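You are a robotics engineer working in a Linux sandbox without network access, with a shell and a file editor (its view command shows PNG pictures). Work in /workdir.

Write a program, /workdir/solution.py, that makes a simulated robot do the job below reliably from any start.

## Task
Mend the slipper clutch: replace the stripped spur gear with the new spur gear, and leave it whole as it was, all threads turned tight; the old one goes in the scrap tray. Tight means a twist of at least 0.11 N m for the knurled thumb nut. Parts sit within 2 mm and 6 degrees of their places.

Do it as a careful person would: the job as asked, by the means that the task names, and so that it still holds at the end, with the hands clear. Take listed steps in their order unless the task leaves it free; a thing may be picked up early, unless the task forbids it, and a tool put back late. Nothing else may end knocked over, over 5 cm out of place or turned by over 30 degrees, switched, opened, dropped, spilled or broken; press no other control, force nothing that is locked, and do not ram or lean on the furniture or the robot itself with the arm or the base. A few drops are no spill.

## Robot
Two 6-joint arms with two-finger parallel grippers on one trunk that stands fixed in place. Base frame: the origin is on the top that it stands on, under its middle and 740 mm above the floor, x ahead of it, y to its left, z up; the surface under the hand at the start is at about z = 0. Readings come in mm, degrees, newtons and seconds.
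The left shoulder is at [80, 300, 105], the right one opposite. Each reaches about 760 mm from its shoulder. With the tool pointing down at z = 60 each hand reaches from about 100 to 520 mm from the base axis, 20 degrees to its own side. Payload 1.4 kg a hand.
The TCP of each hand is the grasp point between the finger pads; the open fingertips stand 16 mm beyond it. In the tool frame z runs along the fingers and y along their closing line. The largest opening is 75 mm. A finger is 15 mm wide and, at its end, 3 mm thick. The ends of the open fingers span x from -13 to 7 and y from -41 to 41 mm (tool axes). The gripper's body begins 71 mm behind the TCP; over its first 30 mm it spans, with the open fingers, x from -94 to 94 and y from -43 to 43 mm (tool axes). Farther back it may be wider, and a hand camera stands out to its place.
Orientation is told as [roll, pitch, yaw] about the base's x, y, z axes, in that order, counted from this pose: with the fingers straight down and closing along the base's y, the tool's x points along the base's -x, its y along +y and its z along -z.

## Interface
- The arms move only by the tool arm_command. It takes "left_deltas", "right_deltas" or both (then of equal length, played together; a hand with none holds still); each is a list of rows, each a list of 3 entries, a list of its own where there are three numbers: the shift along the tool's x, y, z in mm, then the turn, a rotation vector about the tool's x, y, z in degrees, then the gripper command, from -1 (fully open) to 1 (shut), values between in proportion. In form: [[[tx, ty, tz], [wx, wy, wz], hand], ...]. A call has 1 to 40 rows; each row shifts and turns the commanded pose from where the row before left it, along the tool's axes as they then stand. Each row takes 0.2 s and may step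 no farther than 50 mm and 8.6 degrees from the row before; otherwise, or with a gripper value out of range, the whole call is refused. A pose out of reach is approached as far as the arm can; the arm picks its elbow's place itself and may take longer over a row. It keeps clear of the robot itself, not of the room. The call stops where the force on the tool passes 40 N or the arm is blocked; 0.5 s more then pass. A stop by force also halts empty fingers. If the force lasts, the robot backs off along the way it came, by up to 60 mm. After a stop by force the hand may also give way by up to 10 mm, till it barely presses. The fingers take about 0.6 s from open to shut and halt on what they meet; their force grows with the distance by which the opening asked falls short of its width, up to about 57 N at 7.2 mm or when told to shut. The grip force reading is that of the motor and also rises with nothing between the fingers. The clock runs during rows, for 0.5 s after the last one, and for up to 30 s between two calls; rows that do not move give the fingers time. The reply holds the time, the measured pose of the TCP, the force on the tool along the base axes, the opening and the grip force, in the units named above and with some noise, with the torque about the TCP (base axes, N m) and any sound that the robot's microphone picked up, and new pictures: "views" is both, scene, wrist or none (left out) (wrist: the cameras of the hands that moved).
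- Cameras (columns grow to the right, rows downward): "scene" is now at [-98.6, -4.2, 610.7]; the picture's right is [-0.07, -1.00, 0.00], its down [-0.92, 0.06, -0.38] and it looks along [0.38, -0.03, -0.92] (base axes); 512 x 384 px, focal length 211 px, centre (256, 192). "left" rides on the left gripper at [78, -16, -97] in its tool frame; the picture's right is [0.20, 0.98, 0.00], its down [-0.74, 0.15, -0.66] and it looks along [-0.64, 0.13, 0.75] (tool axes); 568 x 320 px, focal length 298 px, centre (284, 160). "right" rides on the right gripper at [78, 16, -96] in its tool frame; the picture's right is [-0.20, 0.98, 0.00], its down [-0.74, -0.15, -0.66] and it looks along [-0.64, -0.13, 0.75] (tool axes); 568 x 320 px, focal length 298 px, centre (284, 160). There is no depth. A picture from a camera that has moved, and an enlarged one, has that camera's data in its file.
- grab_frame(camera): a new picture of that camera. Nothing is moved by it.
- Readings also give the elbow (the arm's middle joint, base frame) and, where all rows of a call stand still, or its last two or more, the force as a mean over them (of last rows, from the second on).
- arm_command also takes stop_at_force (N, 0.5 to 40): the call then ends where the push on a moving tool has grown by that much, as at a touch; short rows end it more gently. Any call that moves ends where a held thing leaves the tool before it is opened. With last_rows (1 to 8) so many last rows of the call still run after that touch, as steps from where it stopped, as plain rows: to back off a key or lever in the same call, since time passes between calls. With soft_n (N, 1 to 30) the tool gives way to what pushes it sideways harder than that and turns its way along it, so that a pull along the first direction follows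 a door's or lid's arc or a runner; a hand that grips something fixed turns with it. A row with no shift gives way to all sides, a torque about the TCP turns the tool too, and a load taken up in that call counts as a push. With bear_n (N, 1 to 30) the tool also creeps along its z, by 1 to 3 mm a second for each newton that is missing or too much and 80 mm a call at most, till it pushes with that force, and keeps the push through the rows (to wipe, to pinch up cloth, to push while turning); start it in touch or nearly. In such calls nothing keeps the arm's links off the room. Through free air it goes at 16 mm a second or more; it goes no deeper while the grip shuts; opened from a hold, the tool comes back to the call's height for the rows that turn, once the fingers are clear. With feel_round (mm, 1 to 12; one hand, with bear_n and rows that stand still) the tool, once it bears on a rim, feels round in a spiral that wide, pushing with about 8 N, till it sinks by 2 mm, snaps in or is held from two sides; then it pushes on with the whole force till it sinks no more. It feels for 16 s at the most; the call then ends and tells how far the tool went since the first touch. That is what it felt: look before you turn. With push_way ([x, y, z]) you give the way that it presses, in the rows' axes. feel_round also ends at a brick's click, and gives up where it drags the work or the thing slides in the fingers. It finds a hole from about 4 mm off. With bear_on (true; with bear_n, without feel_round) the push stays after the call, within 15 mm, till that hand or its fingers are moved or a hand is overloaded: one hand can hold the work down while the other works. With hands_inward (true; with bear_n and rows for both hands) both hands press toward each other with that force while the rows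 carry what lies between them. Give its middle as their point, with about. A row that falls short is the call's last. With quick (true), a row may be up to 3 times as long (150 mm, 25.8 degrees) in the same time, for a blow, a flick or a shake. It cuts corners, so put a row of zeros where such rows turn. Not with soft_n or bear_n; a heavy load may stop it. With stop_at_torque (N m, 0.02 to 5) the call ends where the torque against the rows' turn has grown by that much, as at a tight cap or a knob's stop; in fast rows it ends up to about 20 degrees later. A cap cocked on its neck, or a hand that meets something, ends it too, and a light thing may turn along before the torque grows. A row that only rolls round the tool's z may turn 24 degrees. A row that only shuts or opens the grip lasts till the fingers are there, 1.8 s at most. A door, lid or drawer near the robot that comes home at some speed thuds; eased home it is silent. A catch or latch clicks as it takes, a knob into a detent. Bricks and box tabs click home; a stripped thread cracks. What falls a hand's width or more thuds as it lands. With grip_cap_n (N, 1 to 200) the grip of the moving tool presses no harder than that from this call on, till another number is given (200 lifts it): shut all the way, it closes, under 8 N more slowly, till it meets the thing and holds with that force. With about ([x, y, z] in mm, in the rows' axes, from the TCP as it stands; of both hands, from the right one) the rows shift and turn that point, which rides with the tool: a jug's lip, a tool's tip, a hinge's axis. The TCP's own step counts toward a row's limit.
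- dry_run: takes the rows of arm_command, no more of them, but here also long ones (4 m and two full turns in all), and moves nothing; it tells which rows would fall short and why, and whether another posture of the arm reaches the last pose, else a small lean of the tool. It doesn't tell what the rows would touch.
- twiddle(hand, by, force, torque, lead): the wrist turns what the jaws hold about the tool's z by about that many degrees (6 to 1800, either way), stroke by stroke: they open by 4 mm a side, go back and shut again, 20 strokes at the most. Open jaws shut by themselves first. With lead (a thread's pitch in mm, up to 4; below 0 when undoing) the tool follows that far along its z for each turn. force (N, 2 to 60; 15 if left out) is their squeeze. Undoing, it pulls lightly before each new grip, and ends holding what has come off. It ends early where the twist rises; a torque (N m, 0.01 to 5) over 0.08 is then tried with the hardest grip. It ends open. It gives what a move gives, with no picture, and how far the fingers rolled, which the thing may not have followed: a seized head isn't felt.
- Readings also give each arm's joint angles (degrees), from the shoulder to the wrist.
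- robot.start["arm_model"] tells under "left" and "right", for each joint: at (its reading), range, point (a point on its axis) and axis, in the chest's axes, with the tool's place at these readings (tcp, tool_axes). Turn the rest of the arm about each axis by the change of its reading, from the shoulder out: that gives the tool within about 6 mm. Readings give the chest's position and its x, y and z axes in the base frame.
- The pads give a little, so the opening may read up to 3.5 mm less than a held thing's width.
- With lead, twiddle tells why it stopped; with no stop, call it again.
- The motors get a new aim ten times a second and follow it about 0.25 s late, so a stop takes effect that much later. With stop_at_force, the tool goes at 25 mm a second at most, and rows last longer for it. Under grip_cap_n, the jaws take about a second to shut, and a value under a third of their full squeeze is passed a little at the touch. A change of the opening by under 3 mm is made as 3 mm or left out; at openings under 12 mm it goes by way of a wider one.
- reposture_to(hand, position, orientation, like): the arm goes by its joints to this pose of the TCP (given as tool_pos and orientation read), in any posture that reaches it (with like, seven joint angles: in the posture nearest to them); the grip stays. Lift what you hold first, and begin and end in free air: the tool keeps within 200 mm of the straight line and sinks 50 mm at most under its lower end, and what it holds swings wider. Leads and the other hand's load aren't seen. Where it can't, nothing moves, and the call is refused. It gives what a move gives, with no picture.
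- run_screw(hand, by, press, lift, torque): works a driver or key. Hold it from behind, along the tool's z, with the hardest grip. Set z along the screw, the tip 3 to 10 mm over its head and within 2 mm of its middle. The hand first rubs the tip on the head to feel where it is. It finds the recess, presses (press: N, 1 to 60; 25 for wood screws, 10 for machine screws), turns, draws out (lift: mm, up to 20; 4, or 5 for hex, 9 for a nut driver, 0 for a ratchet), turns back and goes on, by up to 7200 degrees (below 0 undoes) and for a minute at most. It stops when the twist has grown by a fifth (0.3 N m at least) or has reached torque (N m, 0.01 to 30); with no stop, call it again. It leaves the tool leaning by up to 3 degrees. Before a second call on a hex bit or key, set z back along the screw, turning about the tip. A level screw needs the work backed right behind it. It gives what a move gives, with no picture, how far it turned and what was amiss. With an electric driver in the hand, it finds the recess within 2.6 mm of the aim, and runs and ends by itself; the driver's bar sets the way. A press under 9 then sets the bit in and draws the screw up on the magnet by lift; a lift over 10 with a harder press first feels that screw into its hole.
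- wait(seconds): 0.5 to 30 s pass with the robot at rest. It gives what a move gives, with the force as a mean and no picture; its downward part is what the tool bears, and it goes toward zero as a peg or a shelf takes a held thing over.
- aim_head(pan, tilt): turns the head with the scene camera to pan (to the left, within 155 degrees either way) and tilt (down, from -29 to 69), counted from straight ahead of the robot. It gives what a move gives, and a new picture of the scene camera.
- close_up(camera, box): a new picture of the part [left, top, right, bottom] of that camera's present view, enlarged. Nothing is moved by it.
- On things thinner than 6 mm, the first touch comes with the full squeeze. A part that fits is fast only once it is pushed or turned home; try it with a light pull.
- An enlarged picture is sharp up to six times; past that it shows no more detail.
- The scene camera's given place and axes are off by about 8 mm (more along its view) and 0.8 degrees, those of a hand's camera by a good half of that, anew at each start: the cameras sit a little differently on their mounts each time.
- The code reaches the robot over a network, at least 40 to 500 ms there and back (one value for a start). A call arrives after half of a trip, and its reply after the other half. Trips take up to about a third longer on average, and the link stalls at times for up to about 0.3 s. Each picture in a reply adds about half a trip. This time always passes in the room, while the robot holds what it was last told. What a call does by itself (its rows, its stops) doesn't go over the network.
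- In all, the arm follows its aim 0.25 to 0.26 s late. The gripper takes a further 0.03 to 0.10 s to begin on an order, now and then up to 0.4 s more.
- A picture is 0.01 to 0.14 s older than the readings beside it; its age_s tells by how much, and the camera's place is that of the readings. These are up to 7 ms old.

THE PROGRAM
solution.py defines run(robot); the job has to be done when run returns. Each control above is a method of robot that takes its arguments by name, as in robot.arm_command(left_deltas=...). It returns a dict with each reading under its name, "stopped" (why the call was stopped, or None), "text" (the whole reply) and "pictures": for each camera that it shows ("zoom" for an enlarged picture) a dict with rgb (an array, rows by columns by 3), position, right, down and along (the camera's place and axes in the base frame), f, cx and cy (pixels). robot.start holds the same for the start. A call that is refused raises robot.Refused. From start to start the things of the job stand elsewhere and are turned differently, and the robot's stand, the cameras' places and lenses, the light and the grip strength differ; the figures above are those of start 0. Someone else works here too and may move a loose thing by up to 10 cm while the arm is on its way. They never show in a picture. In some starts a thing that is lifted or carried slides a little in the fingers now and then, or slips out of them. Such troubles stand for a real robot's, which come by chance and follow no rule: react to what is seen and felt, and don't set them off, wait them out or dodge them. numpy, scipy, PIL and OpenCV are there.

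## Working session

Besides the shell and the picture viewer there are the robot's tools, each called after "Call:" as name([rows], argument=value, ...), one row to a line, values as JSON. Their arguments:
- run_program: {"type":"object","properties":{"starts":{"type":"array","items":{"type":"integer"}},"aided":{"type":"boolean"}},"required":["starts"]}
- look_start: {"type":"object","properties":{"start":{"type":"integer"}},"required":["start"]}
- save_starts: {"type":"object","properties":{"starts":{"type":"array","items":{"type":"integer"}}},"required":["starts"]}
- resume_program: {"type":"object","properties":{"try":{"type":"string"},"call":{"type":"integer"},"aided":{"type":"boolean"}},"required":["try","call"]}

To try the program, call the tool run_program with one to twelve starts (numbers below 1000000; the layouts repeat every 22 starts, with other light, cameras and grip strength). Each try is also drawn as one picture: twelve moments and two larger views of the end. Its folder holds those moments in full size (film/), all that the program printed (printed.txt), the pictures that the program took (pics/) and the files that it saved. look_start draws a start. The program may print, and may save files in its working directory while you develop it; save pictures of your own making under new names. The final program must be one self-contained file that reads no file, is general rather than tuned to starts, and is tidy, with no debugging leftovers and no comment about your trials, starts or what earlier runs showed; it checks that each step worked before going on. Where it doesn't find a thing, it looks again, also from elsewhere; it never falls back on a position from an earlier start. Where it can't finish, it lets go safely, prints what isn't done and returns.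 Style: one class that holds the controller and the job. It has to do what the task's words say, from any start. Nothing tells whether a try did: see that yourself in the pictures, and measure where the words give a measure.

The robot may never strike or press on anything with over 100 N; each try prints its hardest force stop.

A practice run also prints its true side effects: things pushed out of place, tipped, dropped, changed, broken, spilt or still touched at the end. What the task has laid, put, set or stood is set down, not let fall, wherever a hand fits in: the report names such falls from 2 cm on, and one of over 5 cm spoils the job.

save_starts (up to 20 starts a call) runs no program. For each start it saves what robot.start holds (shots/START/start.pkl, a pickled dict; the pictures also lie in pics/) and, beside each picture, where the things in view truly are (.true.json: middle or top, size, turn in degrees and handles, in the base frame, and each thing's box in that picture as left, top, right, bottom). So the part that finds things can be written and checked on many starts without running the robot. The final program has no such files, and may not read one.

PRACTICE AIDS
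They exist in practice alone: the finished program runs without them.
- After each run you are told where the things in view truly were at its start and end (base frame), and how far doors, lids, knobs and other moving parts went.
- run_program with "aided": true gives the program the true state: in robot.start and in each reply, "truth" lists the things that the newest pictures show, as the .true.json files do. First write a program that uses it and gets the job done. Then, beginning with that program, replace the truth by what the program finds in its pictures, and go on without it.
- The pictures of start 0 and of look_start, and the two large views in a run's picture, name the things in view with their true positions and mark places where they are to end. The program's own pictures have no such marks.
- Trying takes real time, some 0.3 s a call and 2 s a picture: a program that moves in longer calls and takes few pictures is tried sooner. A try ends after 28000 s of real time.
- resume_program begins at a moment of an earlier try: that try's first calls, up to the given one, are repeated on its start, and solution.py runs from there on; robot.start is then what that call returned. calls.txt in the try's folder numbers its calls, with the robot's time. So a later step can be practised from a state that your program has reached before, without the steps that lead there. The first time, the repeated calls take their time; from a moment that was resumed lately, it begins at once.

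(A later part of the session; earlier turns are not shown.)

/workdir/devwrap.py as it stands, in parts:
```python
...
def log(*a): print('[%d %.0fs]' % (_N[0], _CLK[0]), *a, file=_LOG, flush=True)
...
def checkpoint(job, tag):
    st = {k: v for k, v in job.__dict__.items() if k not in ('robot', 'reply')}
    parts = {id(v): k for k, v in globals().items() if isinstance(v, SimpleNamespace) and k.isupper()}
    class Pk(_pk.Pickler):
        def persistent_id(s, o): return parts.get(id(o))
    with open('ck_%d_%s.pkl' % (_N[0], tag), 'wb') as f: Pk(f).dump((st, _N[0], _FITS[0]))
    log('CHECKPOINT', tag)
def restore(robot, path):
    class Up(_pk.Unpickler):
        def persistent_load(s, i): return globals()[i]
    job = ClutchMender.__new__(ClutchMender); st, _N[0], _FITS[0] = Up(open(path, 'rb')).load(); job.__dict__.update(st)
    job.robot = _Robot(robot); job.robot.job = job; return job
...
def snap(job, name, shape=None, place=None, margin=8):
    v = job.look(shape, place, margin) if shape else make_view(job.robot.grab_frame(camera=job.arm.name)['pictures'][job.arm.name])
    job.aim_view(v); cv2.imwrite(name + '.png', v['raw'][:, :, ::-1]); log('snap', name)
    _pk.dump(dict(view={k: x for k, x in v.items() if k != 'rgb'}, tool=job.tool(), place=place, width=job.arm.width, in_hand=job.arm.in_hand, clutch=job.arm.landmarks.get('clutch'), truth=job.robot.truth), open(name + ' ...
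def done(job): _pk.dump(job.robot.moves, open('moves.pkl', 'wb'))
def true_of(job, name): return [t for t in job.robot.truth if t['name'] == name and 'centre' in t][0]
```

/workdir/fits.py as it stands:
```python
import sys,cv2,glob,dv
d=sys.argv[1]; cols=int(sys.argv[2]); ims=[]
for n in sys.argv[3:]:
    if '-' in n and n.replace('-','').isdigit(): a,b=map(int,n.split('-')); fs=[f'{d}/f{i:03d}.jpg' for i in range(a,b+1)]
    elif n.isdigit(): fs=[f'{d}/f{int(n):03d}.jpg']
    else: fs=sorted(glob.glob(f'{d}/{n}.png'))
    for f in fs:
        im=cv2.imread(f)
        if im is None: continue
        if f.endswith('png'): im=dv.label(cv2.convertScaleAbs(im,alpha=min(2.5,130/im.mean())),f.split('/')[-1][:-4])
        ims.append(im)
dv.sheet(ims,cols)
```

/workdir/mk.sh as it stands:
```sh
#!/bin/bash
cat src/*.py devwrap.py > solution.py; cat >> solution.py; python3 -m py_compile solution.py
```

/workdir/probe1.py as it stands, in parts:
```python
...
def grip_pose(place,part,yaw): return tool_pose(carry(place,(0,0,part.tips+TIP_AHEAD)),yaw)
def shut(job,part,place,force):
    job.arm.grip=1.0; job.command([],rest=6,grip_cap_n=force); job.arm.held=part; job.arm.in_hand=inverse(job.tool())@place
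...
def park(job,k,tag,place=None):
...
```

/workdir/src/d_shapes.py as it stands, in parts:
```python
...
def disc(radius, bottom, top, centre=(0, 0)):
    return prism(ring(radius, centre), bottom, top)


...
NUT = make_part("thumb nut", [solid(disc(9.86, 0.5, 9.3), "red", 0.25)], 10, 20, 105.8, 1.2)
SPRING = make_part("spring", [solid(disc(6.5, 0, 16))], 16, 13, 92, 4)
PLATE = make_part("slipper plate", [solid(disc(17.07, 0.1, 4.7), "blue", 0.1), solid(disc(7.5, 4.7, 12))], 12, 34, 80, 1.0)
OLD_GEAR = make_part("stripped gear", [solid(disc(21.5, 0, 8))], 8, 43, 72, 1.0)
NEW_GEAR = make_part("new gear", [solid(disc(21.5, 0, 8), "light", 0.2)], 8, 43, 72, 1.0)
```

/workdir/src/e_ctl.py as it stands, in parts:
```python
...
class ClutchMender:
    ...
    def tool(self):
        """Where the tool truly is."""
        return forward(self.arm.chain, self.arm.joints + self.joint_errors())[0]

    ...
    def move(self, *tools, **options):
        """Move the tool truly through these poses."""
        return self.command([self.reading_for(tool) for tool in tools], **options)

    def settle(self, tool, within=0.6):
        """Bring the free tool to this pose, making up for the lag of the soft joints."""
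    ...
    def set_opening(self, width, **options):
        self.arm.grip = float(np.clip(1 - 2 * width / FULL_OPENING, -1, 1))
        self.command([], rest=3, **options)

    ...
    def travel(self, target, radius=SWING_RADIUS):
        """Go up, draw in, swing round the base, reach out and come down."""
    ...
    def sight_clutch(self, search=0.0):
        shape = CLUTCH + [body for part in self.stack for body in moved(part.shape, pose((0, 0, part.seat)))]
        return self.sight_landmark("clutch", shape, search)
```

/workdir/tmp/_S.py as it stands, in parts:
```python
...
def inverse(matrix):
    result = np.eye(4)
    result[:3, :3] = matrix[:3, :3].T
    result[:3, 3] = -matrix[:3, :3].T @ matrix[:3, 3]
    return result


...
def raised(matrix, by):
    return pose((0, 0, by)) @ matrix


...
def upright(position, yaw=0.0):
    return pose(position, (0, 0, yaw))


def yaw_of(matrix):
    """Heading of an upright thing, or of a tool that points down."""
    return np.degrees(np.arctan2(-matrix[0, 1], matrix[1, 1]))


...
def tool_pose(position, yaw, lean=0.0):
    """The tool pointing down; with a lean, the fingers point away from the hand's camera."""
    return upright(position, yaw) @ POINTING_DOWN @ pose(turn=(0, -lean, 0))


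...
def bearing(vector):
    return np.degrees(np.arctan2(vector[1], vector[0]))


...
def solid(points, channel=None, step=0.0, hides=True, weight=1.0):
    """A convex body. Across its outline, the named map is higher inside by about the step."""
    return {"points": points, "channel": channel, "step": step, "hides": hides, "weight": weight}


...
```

```bash
cd /workdir; sed -n '18,200p' runs/012_start1/log.txt | sed 's/right_deltas/n/; s/arm_com //' | cut -c1-210; python3 fits.py runs/012_start1 3 'cover_*' 8-9 12 'pull*'
```

```text
[12 12s] True [ 0.35 -0.18 -0.02  1.77  2.42  0.27  0.01 -0.01  0.01  0.02  0.03  0.01] [ 308.53 -132.97   -0.     -0.     -0.    -44.87]
[12 12s] true [ 314.77 -130.77    0.      0.      0.    -45.  ] sig [1.23 0.6  0.64 0.25 0.18 0.64 0.13 0.07 0.07 0.23 0.14 0.11 0.36 0.24 0.15 0.09 0.13 0.11 6.33 2.84 0.1  0.05 0.05 1.22 0.   0.   0.   0.   0
[13 13s] {'n': 2} [312.9, -124.6, 147.8] [2.1, 2.0, -44.9] F [-1.5, -2.1, -1.9] T [-0.01, -0.01, 0.02] w 75.0 0.0  
[14 13s] f007 learn<sight_landmark<sight_clutch share 0.96 moved [ 0.04 -0.35 -0.06 -0.03 -0.02 -0.08]
[15 15s] {'n': 3} [312.7, -125.4, 93.4] [2.2, 1.9, -44.9] F [0.5, -0.5, 1.7] T [-0.01, -0.01, -0.02] w 75.0 0.1  
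[16 18s] {'n': 6, 'grip_cap_n': 25} [312.0, -125.4, 92.6] [2.1, 1.9, -44.8] F [-0.5, -0.4, 0.0] T [0.11, -0.08, -0.03] w 52.8 22.7  
[17 19s] {'n': 4} [312.2, -125.0, 102.0] [2.1, 1.9, -44.8] F [-2.1, 0.3, -2.2] T [0.04, 0.0, 0.02] w 52.8 23.7  ['heard: pop']
[18 21s] {'n': 4} [313.8, -125.0, 154.6] [2.2, 1.9, -44.9] F [-2.0, 0.1, -2.0] T [0.01, -0.02, 0.02] w 52.8 23.7  
[19 21s] snap cover_up
[20 26s] {'n': 20} [352.0, -390.7, 43.3] [2.1, -1.6, -17.8] F [-0.6, -0.5, 2.0] T [0.01, 0.02, 0.0] w 52.8 22.7  
[21 26s] snap cover_low
[22 28s] {'n': 7, 'stop_at_force': 4} [351.4, -391.6, 28.4] [2.1, -1.4, -17.9] F [-1.7, 0.8, -0.7] T [0.01, 0.02, 0.0] w 52.8 23.5 stopped in row 7 (right hand): the force on the tool changed by as much as was 
[22 28s] touch [ 344.15 -393.17    1.25   -0.13    0.05  -18.11]
[23 29s] {'n': 3} [352.4, -391.2, 28.6] [2.1, -1.5, -17.9] F [-1.0, 0.5, -0.2] T [0.01, -0.02, 0.01] w 66.9 0.0  
[24 30s] {'n': 2} [352.4, -391.2, 28.6] [2.1, -1.5, -17.9] F [-1.3, 1.1, 0.5] T [0.01, 0.04, 0.0] w 66.9 0.0  
[25 31s] {'n': 3} [352.7, -390.9, 92.2] [2.1, -1.3, -18.0] F [-0.7, 1.1, -1.3] T [-0.01, -0.03, -0.01] w 66.9 0.1  
[26 31s] snap cover_t1
[27 32s] {'n': 1} [353.5, -390.1, 121.5] [2.1, -1.4, -17.9] F [-1.3, 0.4, -0.5] T [0.01, -0.03, -0.01] w 66.9 0.1  
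[28 32s] snap cover_t2
[28 32s] CHECKPOINT cover
[29 35s] {'n': 3} [352.9, -390.0, 122.4] [2.1, -1.3, -18.0] F [-0.3, -0.7, -1.1] T [-0.01, 0.01, -0.03] w 35.4 0.2  
[30 39s] {'n': 16} [315.0, -123.4, 147.5] [2.4, -1.7, 33.9] F [-1.6, -0.9, -0.2] T [0.0, -0.06, -0.03] w 35.4 0.1  
[31 39s] f008 learn<sight_landmark<sight_clutch share 0.92 moved [ 0.89 -1.11  0.22 -0.06  0.05 -0.2 ]
[32 40s] {'n': 1} [313.2, -125.0, 121.3] [2.4, -1.3, 34.0] F [2.0, 1.7, 1.7] T [-0.05, 0.04, 0.01] w 35.4 0.0  
[33 40s] f009 learn<sight_landmark<sight_clutch share 0.94 moved [ 0.16  0.03  0.25  0.06  0.   -0.02]
[34 46s] {'n': 26} [312.7, -125.7, 123.6] [1.4, 2.6, -65.6] F [0.2, -0.1, -1.2] T [-0.02, 0.02, 0.03] w 35.4 0.1  
[35 47s] {'n': 1} [313.3, -126.0, 124.4] [1.5, 2.7, -66.0] F [0.4, 0.7, 0.9] T [0.01, 0.02, -0.03] w 35.4 0.2  
[36 47s] f010 learn<sight_landmark<sight_clutch share 0.83 moved [ 1.07  0.58  0.33  0.16 -0.02 -0.1 ]
[37 50s] {'n': 6, 'grip_cap_n': 15} [312.9, -126.0, 124.0] [1.4, 2.7, -66.1] F [-0.6, 0.4, -0.7] T [-0.02, -0.01, 0.0] w 18.9 10.9  
[38 56s] {'n': 25} [310.7, -123.6, 120.1] [-1.7, -3.1, 133.6] F [-2.9, -2.0, 0.1] T [0.14, -0.05, -0.05] w 19.1 10.2  
[38 56s] STROKE 0 turns 0.56 rise -0.19 [-1.55 -0.56  0.99 -0.05 -0.68  0.51]
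[39 57s] {'n': 3} [311.2, -123.8, 119.7] [-1.7, -2.7, 134.0] F [-0.2, -0.2, -0.9] T [0.02, 0.01, 0.01] w 30.1 0.1  
[40 63s] {'n': 26} [313.9, -126.0, 123.7] [1.5, 2.4, -65.6] F [2.6, 0.6, 1.6] T [0.04, 0.04, -0.01] w 30.1 0.0  
[41 64s] {'n': 1} [314.2, -126.2, 125.0] [1.7, 2.8, -65.9] F [1.0, 0.3, -1.1] T [-0.01, -0.06, -0.01] w 30.1 0.1  
[42 67s] {'n': 6, 'grip_cap_n': 15} [313.0, -126.1, 125.5] [1.5, 2.7, -65.9] F [2.8, 1.2, 0.4] T [0.0, 0.04, 0.01] w 18.9 13.9  
[43 72s] {'n': 25} [310.9, -123.9, 121.3] [-1.8, -3.0, 134.0] F [1.4, 1.7, 3.5] T [-0.05, 0.05, -0.01] w 18.9 13.5  
[43 72s] STROKE 1 turns 1.11 rise -0.50 [-1.2  -0.49  0.24  0.03 -0.59  0.11]
[44 74s] {'n': 3} [310.9, -123.8, 120.0] [-1.9, -2.8, 134.1] F [2.4, -0.9, 1.2] T [0.01, 0.01, -0.03] w 29.9 0.2  
[45 80s] {'n': 26} [314.4, -126.3, 123.9] [1.4, 2.6, -65.9] F [1.2, -0.1, 1.3] T [-0.01, -0.02, 0.02] w 29.9 0.1  
[46 80s] {'n': 1} [314.2, -126.0, 125.2] [1.6, 2.5, -65.8] F [-2.4, -0.2, -1.5] T [0.03, 0.0, -0.01] w 29.9 0.0  
[47 83s] {'n': 6, 'grip_cap_n': 15} [313.4, -126.9, 124.8] [1.6, 2.6, -66.0] F [1.2, 1.5, 0.0] T [-0.12, 0.06, -0.05] w 19.1 16.0  
[48 89s] {'n': 25} [310.9, -124.4, 121.1] [-1.6, -3.2, 133.9] F [-0.3, -0.8, -0.1] T [0.17, -0.09, -0.07] w 18.9 15.2  
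[48 89s] STROKE 2 turns 1.67 rise 0.01 [-0.86 -0.12  0.88 -0.17 -0.79  0.21]
[49 90s] {'n': 3} [311.1, -124.9, 120.8] [-1.7, -3.1, 133.8] F [0.8, 1.5, 0.2] T [0.02, 0.03, -0.01] w 29.9 0.1  
[50 96s] {'n': 26} [315.1, -126.1, 125.5] [1.7, 2.7, -65.7] F [2.1, 1.8, 1.4] T [-0.06, 0.02, 0.02] w 29.9 0.0  
[51 97s] {'n': 1} [313.8, -126.1, 124.9] [1.5, 2.7, -66.0] F [1.4, 0.8, 0.7] T [-0.02, 0.01, 0.01] w 29.9 0.1  
[52 98s] {'n': 1} [313.6, -126.2, 125.3] [1.6, 2.7, -66.0] F [0.5, -0.5, 0.2] T [-0.01, 0.01, 0.0] w 29.9 0.1  
[53 98s] f011 learn<sight_landmark<sight_clutch share 0.78 moved [-0.53 -0.02  0.06  0.03  0.04  0.08]
[54 101s] {'n': 6, 'grip_cap_n': 15} [313.3, -126.3, 125.4] [1.1, 2.5, -65.8] F [-2.5, -1.7, -0.5] T [0.13, -0.14, 0.01] w 18.9 15.7  
[55 107s] {'n': 25} [310.5, -123.2, 121.6] [-1.6, -3.3, 133.6] F [-1.2, -0.4, 1.7] T [0.03, 0.05, -0.01] w 18.9 15.7  
[55 107s] STROKE 3 turns 2.22 rise -0.12 [-1.67 -0.62  0.86 -0.15 -0.84  0.22]
[56 108s] {'n': 3} [310.7, -123.2, 121.9] [-1.6, -3.3, 133.5] F [-0.3, -0.4, 0.1] T [0.04, 0.06, 0.0] w 29.9 0.0  
[57 114s] {'n': 26} [313.9, -125.3, 125.9] [1.5, 2.6, -66.2] F [-1.9, -0.2, -1.4] T [0.04, 0.02, 0.02] w 29.9 0.0  
[58 115s] {'n': 1} [314.2, -126.2, 126.4] [1.5, 2.6, -66.3] F [-0.1, 0.1, -0.7] T [-0.01, 0.01, -0.03] w 29.9 0.2  
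[59 116s] {'n': 1} [314.0, -125.7, 125.9] [1.5, 2.6, -66.2] F [1.6, 0.9, 0.6] T [0.01, 0.04, 0.01] w 29.9 0.1  
[60 116s] {'n': 1} [314.0, -125.8, 125.9] [1.5, 2.6, -66.2] F [0.3, 0.0, 0.5] T [0.0, 0.04, 0.01] w 29.9 0.1  
[61 119s] {'n': 6, 'grip_cap_n': 15} [313.3, -126.3, 125.8] [1.3, 2.5, -66.1] F [-1.3, -1.3, -0.3] T [0.05, -0.05, -0.02] w 19.4 8.9  
[62 124s] {'n': 25} [310.5, -123.3, 122.4] [-1.6, -3.1, 133.5] F [1.5, 1.9, 0.6] T [-0.02, 0.09, -0.01] w 19.4 9.3  
[62 124s] STROKE 4 turns 2.78 rise 0.34 [-1.59 -0.56  0.47 -0.14 -0.64  0.32]
[63 126s] {'n': 3} [311.1, -123.3, 122.2] [-1.6, -3.1, 133.8] F [0.4, -0.7, -0.6] T [0.07, 0.02, -0.02] w 30.4 0.0  
[64 132s] {'n': 26} [314.5, -125.9, 126.5] [1.4, 2.5, -66.1] F [-1.3, -1.5, -0.5] T [-0.02, -0.01, 0.01] w 30.4 0.1  
[65 133s] {'n': 1} [314.0, -125.6, 126.4] [1.5, 2.6, -66.1] F [1.4, 0.5, 1.5] T [0.0, -0.01, 0.01] w 30.4 0.1  
[66 134s] {'n': 1} [314.2, -125.5, 126.2] [1.4, 2.6, -66.1] F [1.3, 0.0, -0.3] T [0.01, -0.01, 0.01] w 30.4 0.0  
[67 134s] {'n': 1} [313.0, -126.6, 127.1] [2.0, 2.6, -66.3] F [0.0, -0.8, 0.2] T [0.02, -0.01, -0.01] w 30.4 0.0  
[68 135s] {'n': 1} [313.3, -126.5, 126.9] [2.0, 2.6, -66.4] F [-3.3, -0.7, -1.7] T [-0.01, 0.02, -0.04] w 30.4 0.1  
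[69 138s] {'n': 6, 'grip_cap_n': 15} [313.1, -126.2, 126.9] [1.6, 2.6, -66.3] F [-0.1, -0.2, 0.6] T [-0.01, -0.02, 0.0] w 18.9 15.0  
[70 143s] {'n': 25} [310.7, -123.9, 123.1] [-1.9, -3.1, 133.6] F [1.7, 2.5, 2.7] T [-0.08, 0.11, -0.01] w 18.9 15.0  
[70 143s] STROKE 5 turns 3.33 rise -0.05 [-1.03 -0.27  0.27  0.15 -0.64  0.23]
[71 145s] {'n': 3} [311.5, -123.8, 122.8] [-1.7, -2.8, 133.5] F [0.9, 0.4, 0.4] T [0.02, 0.03, -0.01] w 29.9 0.0  
[72 151s] {'n': 26} [314.5, -125.8, 126.6] [1.1, 2.7, -65.9] F [2.0, 0.3, 1.7] T [-0.02, 0.03, 0.0] w 29.9 0.0  
[73 152s] {'n': 1} [313.9, -126.1, 127.1] [1.6, 2.7, -66.1] F [1.7, 0.8, 1.3] T [-0.04, 0.01, 0.03] w 29.9 0.1  
[74 152s] f012 learn<sight_landmark<sight_clutch share 0.75 moved [ 0.02  0.01 -0.11  0.04 -0.   -0.05]
[75 154s] {'n': 6, 'grip_cap_n': 15} [313.4, -126.6, 127.1] [1.6, 2.6, -66.3] F [0.8, 0.8, 0.7] T [-0.05, 0.0, 0.04] w 19.1 14.9  
[76 160s] {'n': 25} [310.6, -123.5, 123.3] [-1.4, -3.1, 133.3] F [0.9, 1.4, 3.4] T [0.06, -0.01, -0.03] w 18.9 15.7  
[76 160s] STROKE 6 turns 3.89 rise 0.02 [-1.41 -0.5   0.37 -0.35 -0.63  0.49]
[77 161s] {'n': 3} [310.7, -123.7, 123.1] [-1.3, -3.1, 133.6] F [1.0, 1.1, 0.9] T [-0.01, 0.02, -0.04] w 29.9 0.0  
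[78 167s] {'n': 26} [315.2, -126.0, 127.4] [1.3, 2.7, -66.2] F [1.7, 1.2, 0.8] T [0.03, -0.02, 0.01] w 29.9 0.1  
[79 168s] {'n': 1} [314.1, -125.9, 127.3] [1.6, 2.5, -66.0] F [2.0, 0.6, -0.2] T [0.0, 0.05, 0.04] w 29.9 0.1  
[80 171s] {'n': 6, 'grip_cap_n': 15} [312.9, -126.0, 127.0] [1.5, 2.5, -66.2] F [0.8, -0.4, 1.3] T [0.05, -0.03, -0.03] w 18.9 15.8  
[81 176s] {'n': 25} [310.2, -123.2, 123.8] [-1.6, -3.4, 133.5] F [1.4, 1.6, 3.8] T [0.0, 0.05, -0.03] w 18.9 16.5  
[81 176s] STROKE 7 turns 4.44 rise 0.53 [-1.91 -0.39  0.38 -0.17 -0.94  0.31]
[82 177s] {'n': 1} [310.5, -123.6, 125.1] [-1.0, -3.5, 133.5] F [-2.3, -2.6, -14.1] T [0.04, -0.1, -0.06] w 18.9 17.0  
[82 177s] PULL 1.37
[83 177s] snap pull07
[84 178s] {'n': 1} [310.5, -123.6, 124.1] [-1.3, -3.5, 133.5] F [1.8, 1.3, 3.4] T [-0.02, 0.08, 0.02] w 18.9 15.2  
[85 180s] {'n': 3} [311.7, -123.8, 123.6] [-1.5, -3.2, 133.9] F [1.6, 2.8, 0.5] T [0.01, 0.02, -0.01] w 29.9 0.0  
[86 186s] {'n': 26} [313.5, -124.8, 127.3] [1.5, 2.6, -66.0] F [1.6, 0.3, 1.0] T [-0.02, 0.0, 0.02] w 29.9 0.0  
[87 186s] {'n': 1} [313.5, -124.9, 127.3] [1.4, 2.6, -66.0] F [-1.4, 0.3, -1.1] T [0.01, -0.01, 0.0] w 29.9 0.1  
[88 187s] {'n': 1} [313.4, -125.4, 127.9] [1.6, 2.6, -66.0] F [0.4, 1.4, -0.5] T [0.01, -0.01, -0.01] w 29.9 0.1  
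[89 190s] {'n': 6, 'grip_cap_n': 15} [312.9, -125.8, 128.0] [1.6, 2.6, -66.2] F [2.3, 0.6, 0.8] T [0.01, 0.06, -0.01] w 18.9 15.4  
[90 196s] {'n': 25} [310.8, -123.7, 124.1] [-1.6, -2.8, 133.6] F [2.8, 2.0, 2.4] T [-0.1, 0.09, -0.06] w 18.9 15.9  
[90 196s] STROKE 8 turns 5.00 rise -0.08 [-0.6  -0.48  0.42 -0.14 -0.34  0.29]
[91 196s] {'n': 1} [311.0, -124.1, 125.1] [-1.2, -2.9, 133.6] F [-1.3, -2.2, -4.9] T [0.02, -0.12, -0.04] w 18.9 15.9  
[91 196s] PULL 1.04
[92 196s] snap pull08
[93 197s] {'n': 1} [310.9, -123.9, 124.5] [-1.6, -2.9, 133.7] F [0.8, 1.0, 3.4] T [-0.04, 0.05, -0.04] w 18.9 15.6  
[94 198s] {'n': 3} [311.2, -124.0, 124.5] [-1.6, -2.8, 133.7] F [-0.7, -0.6, -0.2] T [-0.04, 0.04, -0.01] w 29.9 0.1  
[95 204s] {'n': 26} [314.7, -125.6, 127.6] [1.4, 2.8, -66.1] F [-1.6, 0.4, -0.7] T [-0.06, -0.01, 0.03] w 29.9 0.1  
[96 205s] {'n': 1} [314.2, -125.3, 128.0] [1.4, 2.7, -66.0] F [0.6, -0.1, -0.9] T [0.02, 0.02, 0.03] w 29.9 0.1  
[97 206s] {'n': 1} [312.8, -124.8, 129.1] [1.8, 2.6, -66.4] F [1.4, 0.2, 0.2] T [0.02, -0.01, 0.02] w 29.9 0.1  
[98 207s] {'n': 1} [313.4, -126.4, 129.1] [1.8, 2.6, -66.0] F [-0.6, -0.4, -0.1] T [-0.02, -0.02, 0.05] w 29.9 0.1  
[99 208s] {'n': 1} [313.1, -126.0, 128.6] [1.8, 2.6, -66.0] F [-0.2, -0.5, 0.2] T [0.04, 0.01, -0.03] w 29.9 0.1  
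[100 208s] f013 learn<sight_landmark<sight_clutch share 0.73 moved [-0.08  0.13 -0.22  0.02  0.   -0.04]
[101 210s] {'n': 6, 'grip_cap_n': 15} [312.4, -125.5, 128.7] [1.5, 2.3, -66.1] F [-1.3, -1.9, -0.5] T [0.09, -0.05, -0.04] w 19.1 15.8  
[102 216s] {'n': 25} [310.3, -123.2, 124.8] [-1.7, -2.9, 133.6] F [2.9, 2.7, 2.6] T [-0.02, 0.07, -0.05] w 19.1 15.6  
[102 216s] STROKE 9 turns 5.56 rise -0.15 [-1.17 -0.42 -0.02 -0.03 -0.44  0.28]
[103 217s] {'n': 1} [309.9, -123.2, 125.7] [-1.5, -2.9, 133.8] F [-3.6, -3.2, -8.3] T [0.08, -0.1, -0.03] w 19.1 15.9  
[103 217s] PULL 0.92
[104 217s] snap pull09
[105 218s] {'n': 1} [310.2, -123.2, 125.0] [-1.5, -2.9, 133.7] F [2.1, 2.0, 3.4] T [-0.08, 0.12, -0.01] w 19.1 15.7  
[106 219s] {'n': 3} [310.3, -123.5, 124.9] [-1.5, -2.9, 133.7] F [0.9, 0.4, 0.3] T [-0.01, 0.04, 0.02] w 29.9 0.0  
[107 225s] {'n': 26} [313.9, -125.0, 127.7] [1.3, 2.6, -66.1] F [0.4, -0.1, 1.1] T [0.01, -0.01, -0.01] w 29.9 0.1  
[108 226s] {'n': 1} [314.2, -124.9, 128.9] [1.4, 2.6, -66.0] F [-0.1, 0.7, -0.5] T [0.01, 0.01, 0.01] w 29.9 0.1  
[109 227s] {'n': 1} [313.8, -125.3, 128.7] [1.4, 2.6, -66.1] F [1.6, 0.1, 0.4] T [0.03, 0.04, -0.01] w 29.9 0.0  
[110 228s] {'n': 1} [313.4, -125.3, 128.5] [2.0, 2.7, -66.0] F [1.7, -0.3, 0.8] T [-0.02, -0.01, -0.01] w 29.9 0.0  
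[111 230s] {'n': 6, 'grip_cap_n': 15} [312.9, -126.0, 128.2] [1.7, 2.7, -66.1] F [-1.3, -0.7, -0.6] T [0.07, -0.11, -0.01] w 18.9 15.9  
[112 236s] {'n': 25} [311.4, -123.8, 124.8] [-1.4, -2.6, 133.4] F [0.6, 1.1, 2.8] T [0.03, -0.02, -0.04] w 18.9 15.8  
[112 236s] STROKE 10 turns 6.11 rise 0.50 [-0.04 -0.83  0.34 -0.31 -0.14  0.49]
[113 237s] {'n': 1} [312.5, -123.4, 129.4] [-1.7, -2.7, 133.6] F [-2.9, -1.1, -1.8] T [-0.01, -0.02, -0.02] w 18.9 15.9  
[113 237s] PULL 4.54
[114 237s] snap pull10
[114 237s] CHECKPOINT nutfree
```

View /workdir/tmp/a.png

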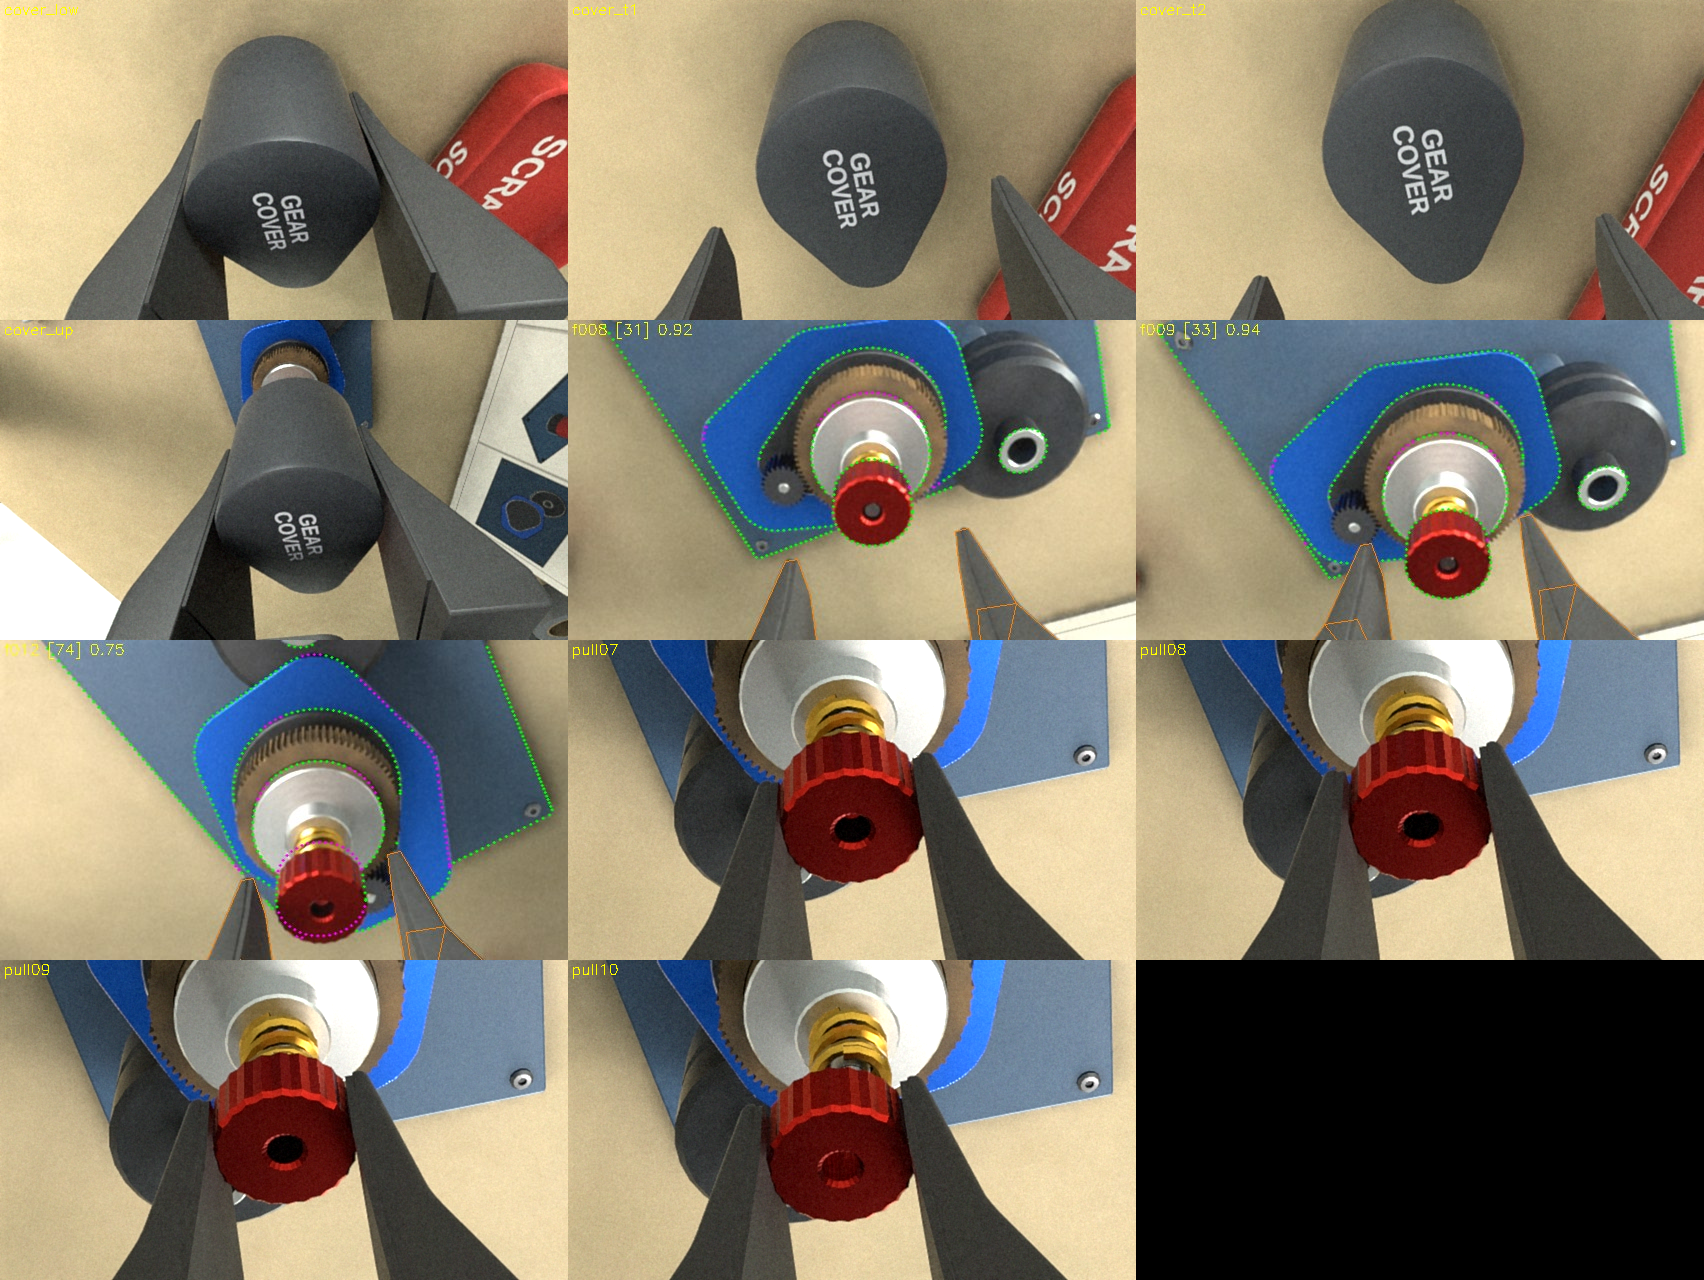

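```bash
cd /workdir; sed -i 's/\[solid(disc(6.5, 0, 16))\], 16, 13, 92, 4)/[solid(disc(6.5, 0, 14))], 14, 13, 92, 2.5)/' src/d_shapes.py
(cat probe1.py; cat <<'EOF'
def X(part): return [solid(part.shape[0]['points'],'x')]
def run(robot):
    job=restore(robot,'/workdir/runs/012_start1/ck_114_nutfree.pkl'); arm=job.arm; C=lambda z=0:raised(arm.landmarks['clutch'],z)
    b=bearing(C()[:2,3]-arm.base); job.stack=[OLD_GEAR,PLATE,SPRING]
    t=job.tool(); job.move(raised(t,12),pace=4); snap(job,'nut_up',X(NUT),job.tool()@arm.in_hand,15)
    job.move(*[tool_pose(job.tool()[:3,3],y) for y in np.linspace(b+100,b,8)]); snap(job,'nut_up2',X(NUT),job.tool()@arm.in_hand,15)
    park(job,1,'nut')
    for part,k,y in ((SPRING,2,b),(PLATE,3,b),(OLD_GEAR,None,yaw_of(C())+20)):
        tag=part.name.split()[-1]; job.set_opening(part.width+14)
        t=grip_pose(C(part.seat),part,y); job.travel(raised(t,134-part.seat)); job.sight_clutch(3); snap(job,tag+'_on',[solid(disc(22,72,115),'x')],C(),5)
        t=grip_pose(C(part.seat),part,y); job.move(raised(t,3)); job.sight_clutch(0); t=grip_pose(C(part.seat),part,y); job.move(t); job.settle(t)
        shut(job,part,C(part.seat),12); job.stack.remove(part); snap(job,tag+'_grip',X(part),C(part.seat),10); t=job.tool()
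        for dz in (10,20,123-part.seat): job.move(raised(t,dz),pace=4)
        snap(job,tag+'_up',X(part),job.tool()@arm.in_hand,12)
        if k: park(job,k,tag)
    job.sight_clutch(3)
    tr=true_of(job,'scrap tray') if any(t['name']=='scrap tray' for t in job.robot.truth) else dict(centre=[467,-311,0])
    t=upright((467-10,-311,4),yaw_of(job.tool()@arm.in_hand)-yaw_of(job.tool()))@inverse(arm.in_hand)
    job.travel(raised(t,70)); snap(job,'tray1'); job.move(raised(t,10)); snap(job,'tray2'); job.move(raised(t,-6),pace=3,stop_at_force=4); job.set_opening(55); arm.held=None
    job.move(raised(t,40)); snap(job,'tray3')
    G=upright((60-5,-106,20),90); t=grip_pose(G,NEW_GEAR,90); job.set_opening(60); job.travel(raised(t,70)); snap(job,'new0'); snap(job,'new1',X(NEW_GEAR),G,15)
    job.move(raised(t,20)); snap(job,'new2',X(NEW_GEAR),G,15); snap(job,'new3')
    checkpoint(job,'apart'); done(job)
EOF
) | ./mk.sh
```

```text
(no output)
```

Call:
resume_program(try="runs/012_start1", call=114, aided=true)

```text
start 1: the program ran to its end; ended at 344 s after 93 calls; force stops 0; side effects: none; picture: runs/013_start1/film.png
truly, at the start (base frame, mm): new spur gear middle [60.0, -106.0, 24.0], turned -39.0 degrees; gear cover middle [320.0, -136.0, 92.0], turned -45.0 degrees; scrap tray top [467.0, -311.0, 4.0], turned -45.0 degrees; scrap tray middle [467.0, -311.0, 13.0], turned -45.0 degrees; leaflet middle [509.0, 35.0, 133.0], turned -48.0 degrees; peg block middle [101.0, -139.0, 13.0], turned -39.0 degrees
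truly, at the end (base frame, mm): new spur gear middle [60.0, -106.0, 24.0], turned -39.0 degrees; gear cover middle [359.0, -392.0, 29.0], turned -18.0 degrees; stripped spur gear middle [463.0, -302.0, 8.0], turned -21.0 degrees; scrap tray top [467.0, -305.0, 4.0], turned -45.0 degrees; peg block middle [101.0, -139.0, 13.0], turned -39.0 degrees; leaflet middle [509.0, 35.0, 133.0], turned -48.0 degrees
```

```bash
cd /workdir; cat > lg.sh <<'EOF'
#!/bin/bash
sed -n "${2:-1},${3:-9999}p" runs/$1*/log.txt | sed "s/'right_deltas': /R/; s/'left_deltas': /L/; s/arm_com //; s/stopped in row/STOP/; s/the force on the tool changed by as much as was.*asked/F/; s/learn<//; s/sight_//g" | cut -c1-${W:-190}
EOF
chmod +x lg.sh; ./lg.sh 013 | grep -v snap; python3 fits.py runs/013_start1 4 'nut_*' 'spring_*' 'plate_*' 
```

```text
[115 238s] {R3} [315.0, -123.3, 140.7] [-1.5, -3.0, 133.8] F [-2.1, -2.1, -1.0] T [-0.02, -0.05, -0.04] w 18.9 15.9  
[117 242s] {R15} [318.2, -123.9, 140.5] [2.8, -1.9, 34.2] F [1.6, 2.1, 1.0] T [-0.02, 0.0, 0.0] w 18.9 15.3  
[119 246s] {R15} [251.9, -278.7, 32.2] [2.8, -1.4, 4.8] F [0.4, 0.2, 0.2] T [-0.04, 0.03, -0.04] w 18.9 16.0  
[121 248s] {R7, 'stop_at_force': 4} [251.7, -278.0, 15.3] [2.8, -1.3, 4.8] F [-0.7, -0.1, 0.3] T [-0.02, -0.01, 0.0] w 18.9 15.6 STOP 7 (right hand): F; the commanded pose now lies on the ro
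[121 248s] touch [ 244.83 -282.87    0.44    0.23    0.1    26.06]
[122 249s] {R3} [251.9, -277.5, 15.6] [2.8, -1.3, 4.9] F [-1.1, -0.3, 0.1] T [0.01, -0.02, 0.01] w 33.9 0.1  
[123 250s] {R2} [251.9, -277.5, 15.6] [2.8, -1.3, 4.9] F [-1.5, -0.7, 0.4] T [0.02, -0.01, -0.01] w 33.9 0.1  
[124 251s] {R1} [251.7, -277.1, 32.6] [2.8, -1.2, 4.9] F [-0.3, 0.7, -1.6] T [0.0, -0.04, 0.0] w 33.9 0.1  
[126 252s] {R1} [252.9, -276.6, 61.0] [2.8, -1.2, 4.8] F [-1.3, -0.1, -1.6] T [0.05, -0.07, -0.01] w 33.9 0.1  
[128 254s] {R3} [253.2, -276.6, 62.1] [2.8, -1.3, 4.8] F [-1.0, -0.2, -0.8] T [-0.02, 0.04, -0.02] w 27.9 0.1  
[129 257s] {R12} [312.6, -125.9, 151.0] [2.6, -1.8, 33.8] F [-3.0, -1.3, -1.7] T [0.02, -0.03, 0.0] w 27.9 0.0  
[130 257s] f014 landmark<clutch share 0.91 moved [ 0.87 -0.96  0.33 -0.13 -0.03 -0.19]
[132 258s] {R2} [312.1, -127.4, 112.4] [2.6, -1.6, 33.8] F [2.1, 1.9, 1.8] T [0.02, 0.04, 0.0] w 27.9 0.1  
[133 258s] f015 landmark<clutch share 0.92 moved [-0.03  0.19 -0.03  0.07  0.    0.01]
[134 259s] {R1} [312.4, -127.2, 109.2] [2.6, -1.6, 33.8] F [1.2, 0.6, 0.6] T [0.02, 0.03, 0.05] w 27.9 0.0  
[135 260s] {R1} [312.7, -126.8, 108.4] [2.6, -1.6, 33.9] F [-1.4, -1.7, -0.4] T [-0.01, -0.02, -0.03] w 27.9 0.0  
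[136 261s] {R1} [312.5, -126.1, 108.2] [2.6, -1.7, 33.9] F [-0.1, 0.3, 0.0] T [0.01, 0.01, 0.03] w 27.9 0.1  
[137 264s] {R6, 'grip_cap_n': 12} [313.1, -125.9, 108.5] [2.1, -1.7, 33.5] F [-0.7, 0.3, 0.9] T [-0.02, 0.04, -0.01] w 11.9 12.8  
[139 266s] {R3} [313.4, -126.1, 118.3] [2.1, -1.7, 33.4] F [-0.8, -0.4, -0.8] T [-0.02, 0.01, 0.01] w 11.9 12.8  
[140 267s] {R3} [313.3, -126.2, 127.4] [2.1, -1.7, 33.5] F [-2.4, -1.8, -1.0] T [0.04, -0.01, -0.03] w 11.9 12.6  
[141 268s] {R3} [313.8, -126.8, 138.1] [2.1, -1.8, 33.4] F [-0.2, -1.5, -0.9] T [0.03, -0.02, -0.01] w 11.9 13.2  
[143 273s] {R19} [239.7, -368.1, 32.0] [2.0, -2.0, -22.4] F [-0.5, 0.4, 0.3] T [0.03, 0.01, -0.05] w 11.9 12.5  
[145 275s] {R8, 'stop_at_force': 4} [239.8, -367.4, 17.4] [2.0, -1.9, -22.3] F [-1.1, -0.1, 0.6] T [0.04, -0.04, 0.03] w 11.9 12.8 STOP 7 (right hand): F; the commanded pose now lies on the 
[145 275s] touch [ 231.45 -369.02    0.81    0.02   -0.29 -100.89]
[146 276s] {R3} [239.7, -367.5, 17.4] [2.1, -1.9, -22.4] F [-0.1, -0.1, 0.4] T [-0.03, 0.03, 0.01] w 26.8 0.2  
[147 277s] {R2} [239.7, -367.5, 17.4] [2.1, -1.9, -22.4] F [0.6, 1.0, -0.1] T [-0.04, 0.03, -0.05] w 26.8 0.1  
[148 278s] {R1} [239.7, -366.8, 39.0] [2.1, -1.9, -22.3] F [0.0, -0.6, -0.6] T [0.0, -0.03, 0.0] w 26.8 0.1  
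[150 279s] {R1} [239.9, -365.7, 68.2] [2.1, -1.8, -22.3] F [-0.5, 0.2, 0.2] T [0.0, -0.04, 0.02] w 26.8 0.1  
[152 281s] {R3} [240.3, -366.0, 68.6] [2.1, -1.9, -22.4] F [0.4, -0.2, -1.4] T [-0.02, 0.0, 0.01] w 47.7 0.1  
[153 285s] {R16} [311.1, -125.2, 150.1] [2.4, -1.9, 33.8] F [-2.0, -1.7, -2.5] T [0.03, 0.0, 0.04] w 47.7 0.1  
[154 285s] f016 landmark<clutch share 0.92 moved [-1.04 -0.12 -0.09 -0.07  0.03  0.15]
[156 286s] {R2} [310.3, -124.6, 97.9] [2.4, -1.7, 34.1] F [2.2, 2.5, -0.1] T [-0.02, 0.04, -0.02] w 47.7 0.0  
[157 286s] f017 landmark<clutch share 0.91 moved [ 0.5  -0.05  0.05  0.05 -0.04 -0.03]
[158 287s] {R1} [310.3, -125.3, 95.6] [2.4, -1.6, 34.0] F [0.2, 0.1, 2.5] T [-0.03, -0.01, 0.01] w 47.7 0.1  
[159 288s] {R1} [310.3, -125.2, 95.6] [2.4, -1.5, 34.0] F [-1.7, -1.6, 0.9] T [-0.02, -0.03, -0.02] w 47.7 0.0  
[160 289s] {R1} [311.0, -125.9, 95.2] [2.4, -1.4, 33.9] F [-2.5, -0.2, 0.6] T [-0.04, -0.05, -0.05] w 47.7 0.0  
[161 290s] {R1} [311.0, -125.8, 95.3] [2.6, -1.3, 34.1] F [-2.6, 0.2, 2.1] T [-0.07, -0.12, 0.03] w 47.7 0.1  
[162 290s] {R1} [311.2, -126.1, 95.2] [2.6, -1.3, 34.0] F [-0.4, 2.3, 5.1] T [-0.15, -0.08, 0.05] w 47.7 0.1  
[163 293s] {R6, 'grip_cap_n': 12} [311.6, -126.1, 95.2] [2.7, -1.3, 34.1] F [0.1, -0.3, 2.5] T [-0.03, 0.02, -0.02] w 32.8 14.4  
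[165 295s] {R4} [311.6, -126.7, 105.0] [2.7, -1.3, 34.0] F [-0.7, 0.7, -2.2] T [-0.02, -0.05, 0.02] w 32.8 14.7  
[166 296s] {R3} [311.5, -126.4, 115.4] [2.7, -1.3, 34.1] F [-1.1, -0.6, -0.1] T [0.0, -0.05, -0.03] w 32.8 15.1  
[167 298s] {R6} [312.2, -125.3, 138.5] [2.7, -1.6, 34.1] F [-0.4, 0.0, -0.1] T [0.02, -0.03, 0.01] w 32.8 15.5  
[169 302s] {R16} [321.0, -291.9, 32.5] [2.8, -1.6, 1.1] F [0.6, 0.2, 1.1] T [-0.01, 0.0, 0.02] w 32.8 14.3  
[171 304s] {R7, 'stop_at_force': 4} [320.8, -292.0, 15.8] [2.8, -1.4, 1.0] F [-1.4, -0.7, 1.0] T [0.01, 0.01, 0.0] w 32.8 15.3 STOP 7 (right hand): F; the commanded pose now lies on the row'
[171 304s] touch [ 314.94 -296.14    0.47    0.13   -0.04  -78.04]
[172 305s] {R3} [320.6, -291.6, 15.8] [2.8, -1.4, 1.1] F [-0.2, -0.5, 0.9] T [0.0, 0.03, -0.02] w 47.7 0.0  
[173 306s] {R2} [320.6, -291.6, 15.8] [2.8, -1.4, 1.1] F [0.4, 0.7, 0.0] T [0.0, 0.02, -0.02] w 47.7 0.1  
[174 307s] {R1} [320.6, -291.2, 34.5] [2.8, -1.4, 1.1] F [-0.8, -0.2, -1.8] T [0.0, 0.0, 0.02] w 47.7 0.1  
[176 308s] {R1} [319.9, -290.0, 62.7] [2.8, -1.3, 1.1] F [0.8, 0.0, -2.1] T [-0.01, 0.02, -0.02] w 47.7 0.1  
[178 310s] {R3} [320.3, -289.2, 63.2] [2.8, -1.3, 1.1] F [-0.8, -0.3, -0.5] T [0.01, -0.01, 0.0] w 56.8 0.0  
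[179 313s] {R14} [312.5, -123.9, 151.2] [3.1, 1.0, -24.8] F [-3.2, -1.5, -2.5] T [-0.01, -0.01, 0.03] w 56.8 0.0  
[180 313s] f018 landmark<clutch share 0.85 moved [-1.    0.01 -0.26 -0.   -0.02  0.26]
[182 315s] {R2} [311.2, -123.2, 93.8] [3.0, 1.0, -24.8] F [-0.3, -1.2, 0.8] T [0.01, 0.01, 0.04] w 56.8 0.0  
[183 315s] f019 landmark<clutch share 0.91 moved [ 0.59  0.33  0.15  0.1   0.01 -0.01]
[184 316s] {R1} [312.1, -123.8, 90.7] [2.9, 1.1, -24.9] F [0.1, -0.1, 0.0] T [0.03, -0.02, 0.0] w 56.8 0.0  
[185 316s] {R1} [312.9, -125.1, 88.8] [3.0, 1.1, -24.6] F [-0.3, 0.9, 1.0] T [0.0, 0.01, -0.05] w 56.8 0.0  
[186 319s] {R6, 'grip_cap_n': 12} [312.2, -125.3, 88.3] [2.5, 1.2, -24.4] F [-1.0, -0.3, -0.4] T [0.0, 0.0, 0.0] w 42.2 14.8  
[188 321s] {R3} [311.8, -124.8, 97.7] [2.4, 1.4, -24.3] F [-0.4, -0.5, -0.3] T [0.01, -0.03, 0.0] w 42.2 14.9  
[189 322s] {R3} [311.8, -124.9, 106.9] [2.3, 1.4, -24.3] F [-0.5, -0.8, -1.7] T [0.02, -0.04, -0.03] w 42.2 15.2  
[190 324s] {R8} [312.1, -123.8, 139.4] [2.7, 1.1, -24.4] F [-0.4, -1.3, -0.7] T [0.03, -0.03, 0.0] w 42.2 15.1  
[192 324s] f020 landmark<clutch share 0.88 moved [ 0.05 -0.06 -0.19 -0.02 -0.   -0.  ]
[193 329s] {R19} [463.5, -306.8, 87.8] [2.2, -1.4, 0.1] F [1.4, -0.1, 0.3] T [0.01, 0.02, -0.02] w 42.2 15.4  
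[195 330s] {R2} [463.3, -306.7, 26.1] [2.2, -1.4, 0.1] F [0.9, -0.1, 0.0] T [0.0, 0.02, 0.01] w 42.2 14.7  
[197 332s] {R6, 'stop_at_force': 4} [463.1, -306.3, 20.0] [2.2, -1.3, 0.1] F [-2.2, 0.7, 0.0] T [-0.01, -0.02, 0.02] w 42.2 15.3 STOP 5 (right hand): F; the commanded pose now lies on the ro
[198 334s] {R3} [463.2, -306.1, 20.0] [2.1, -1.3, 0.2] F [0.2, -0.7, 2.4] T [0.06, 0.0, -0.02] w 55.2 0.1  
[199 334s] {R2} [463.5, -306.6, 55.7] [2.1, -1.2, 0.1] F [-0.9, 0.2, -0.6] T [-0.02, -0.02, 0.02] w 55.2 0.1  
[201 336s] {R3} [464.2, -306.5, 57.2] [2.1, -1.3, 0.1] F [1.7, -0.6, -0.4] T [0.02, -0.04, -0.01] w 60.3 0.0  
[202 343s] {R28} [50.4, -99.4, 106.3] [2.6, -1.7, 90.2] F [-0.4, -0.7, 1.3] T [-0.02, 0.0, -0.03] w 60.3 0.1  
[205 344s] {R2} [50.8, -99.8, 96.5] [2.6, -1.6, 90.2] F [0.4, 0.2, 1.2] T [0.01, -0.01, -0.02] w 60.3 0.0  ["right hand out of reach, approached as far as the arm can: row 1 (row 1: the arm 
[207 344s] CHECKPOINT apart
```

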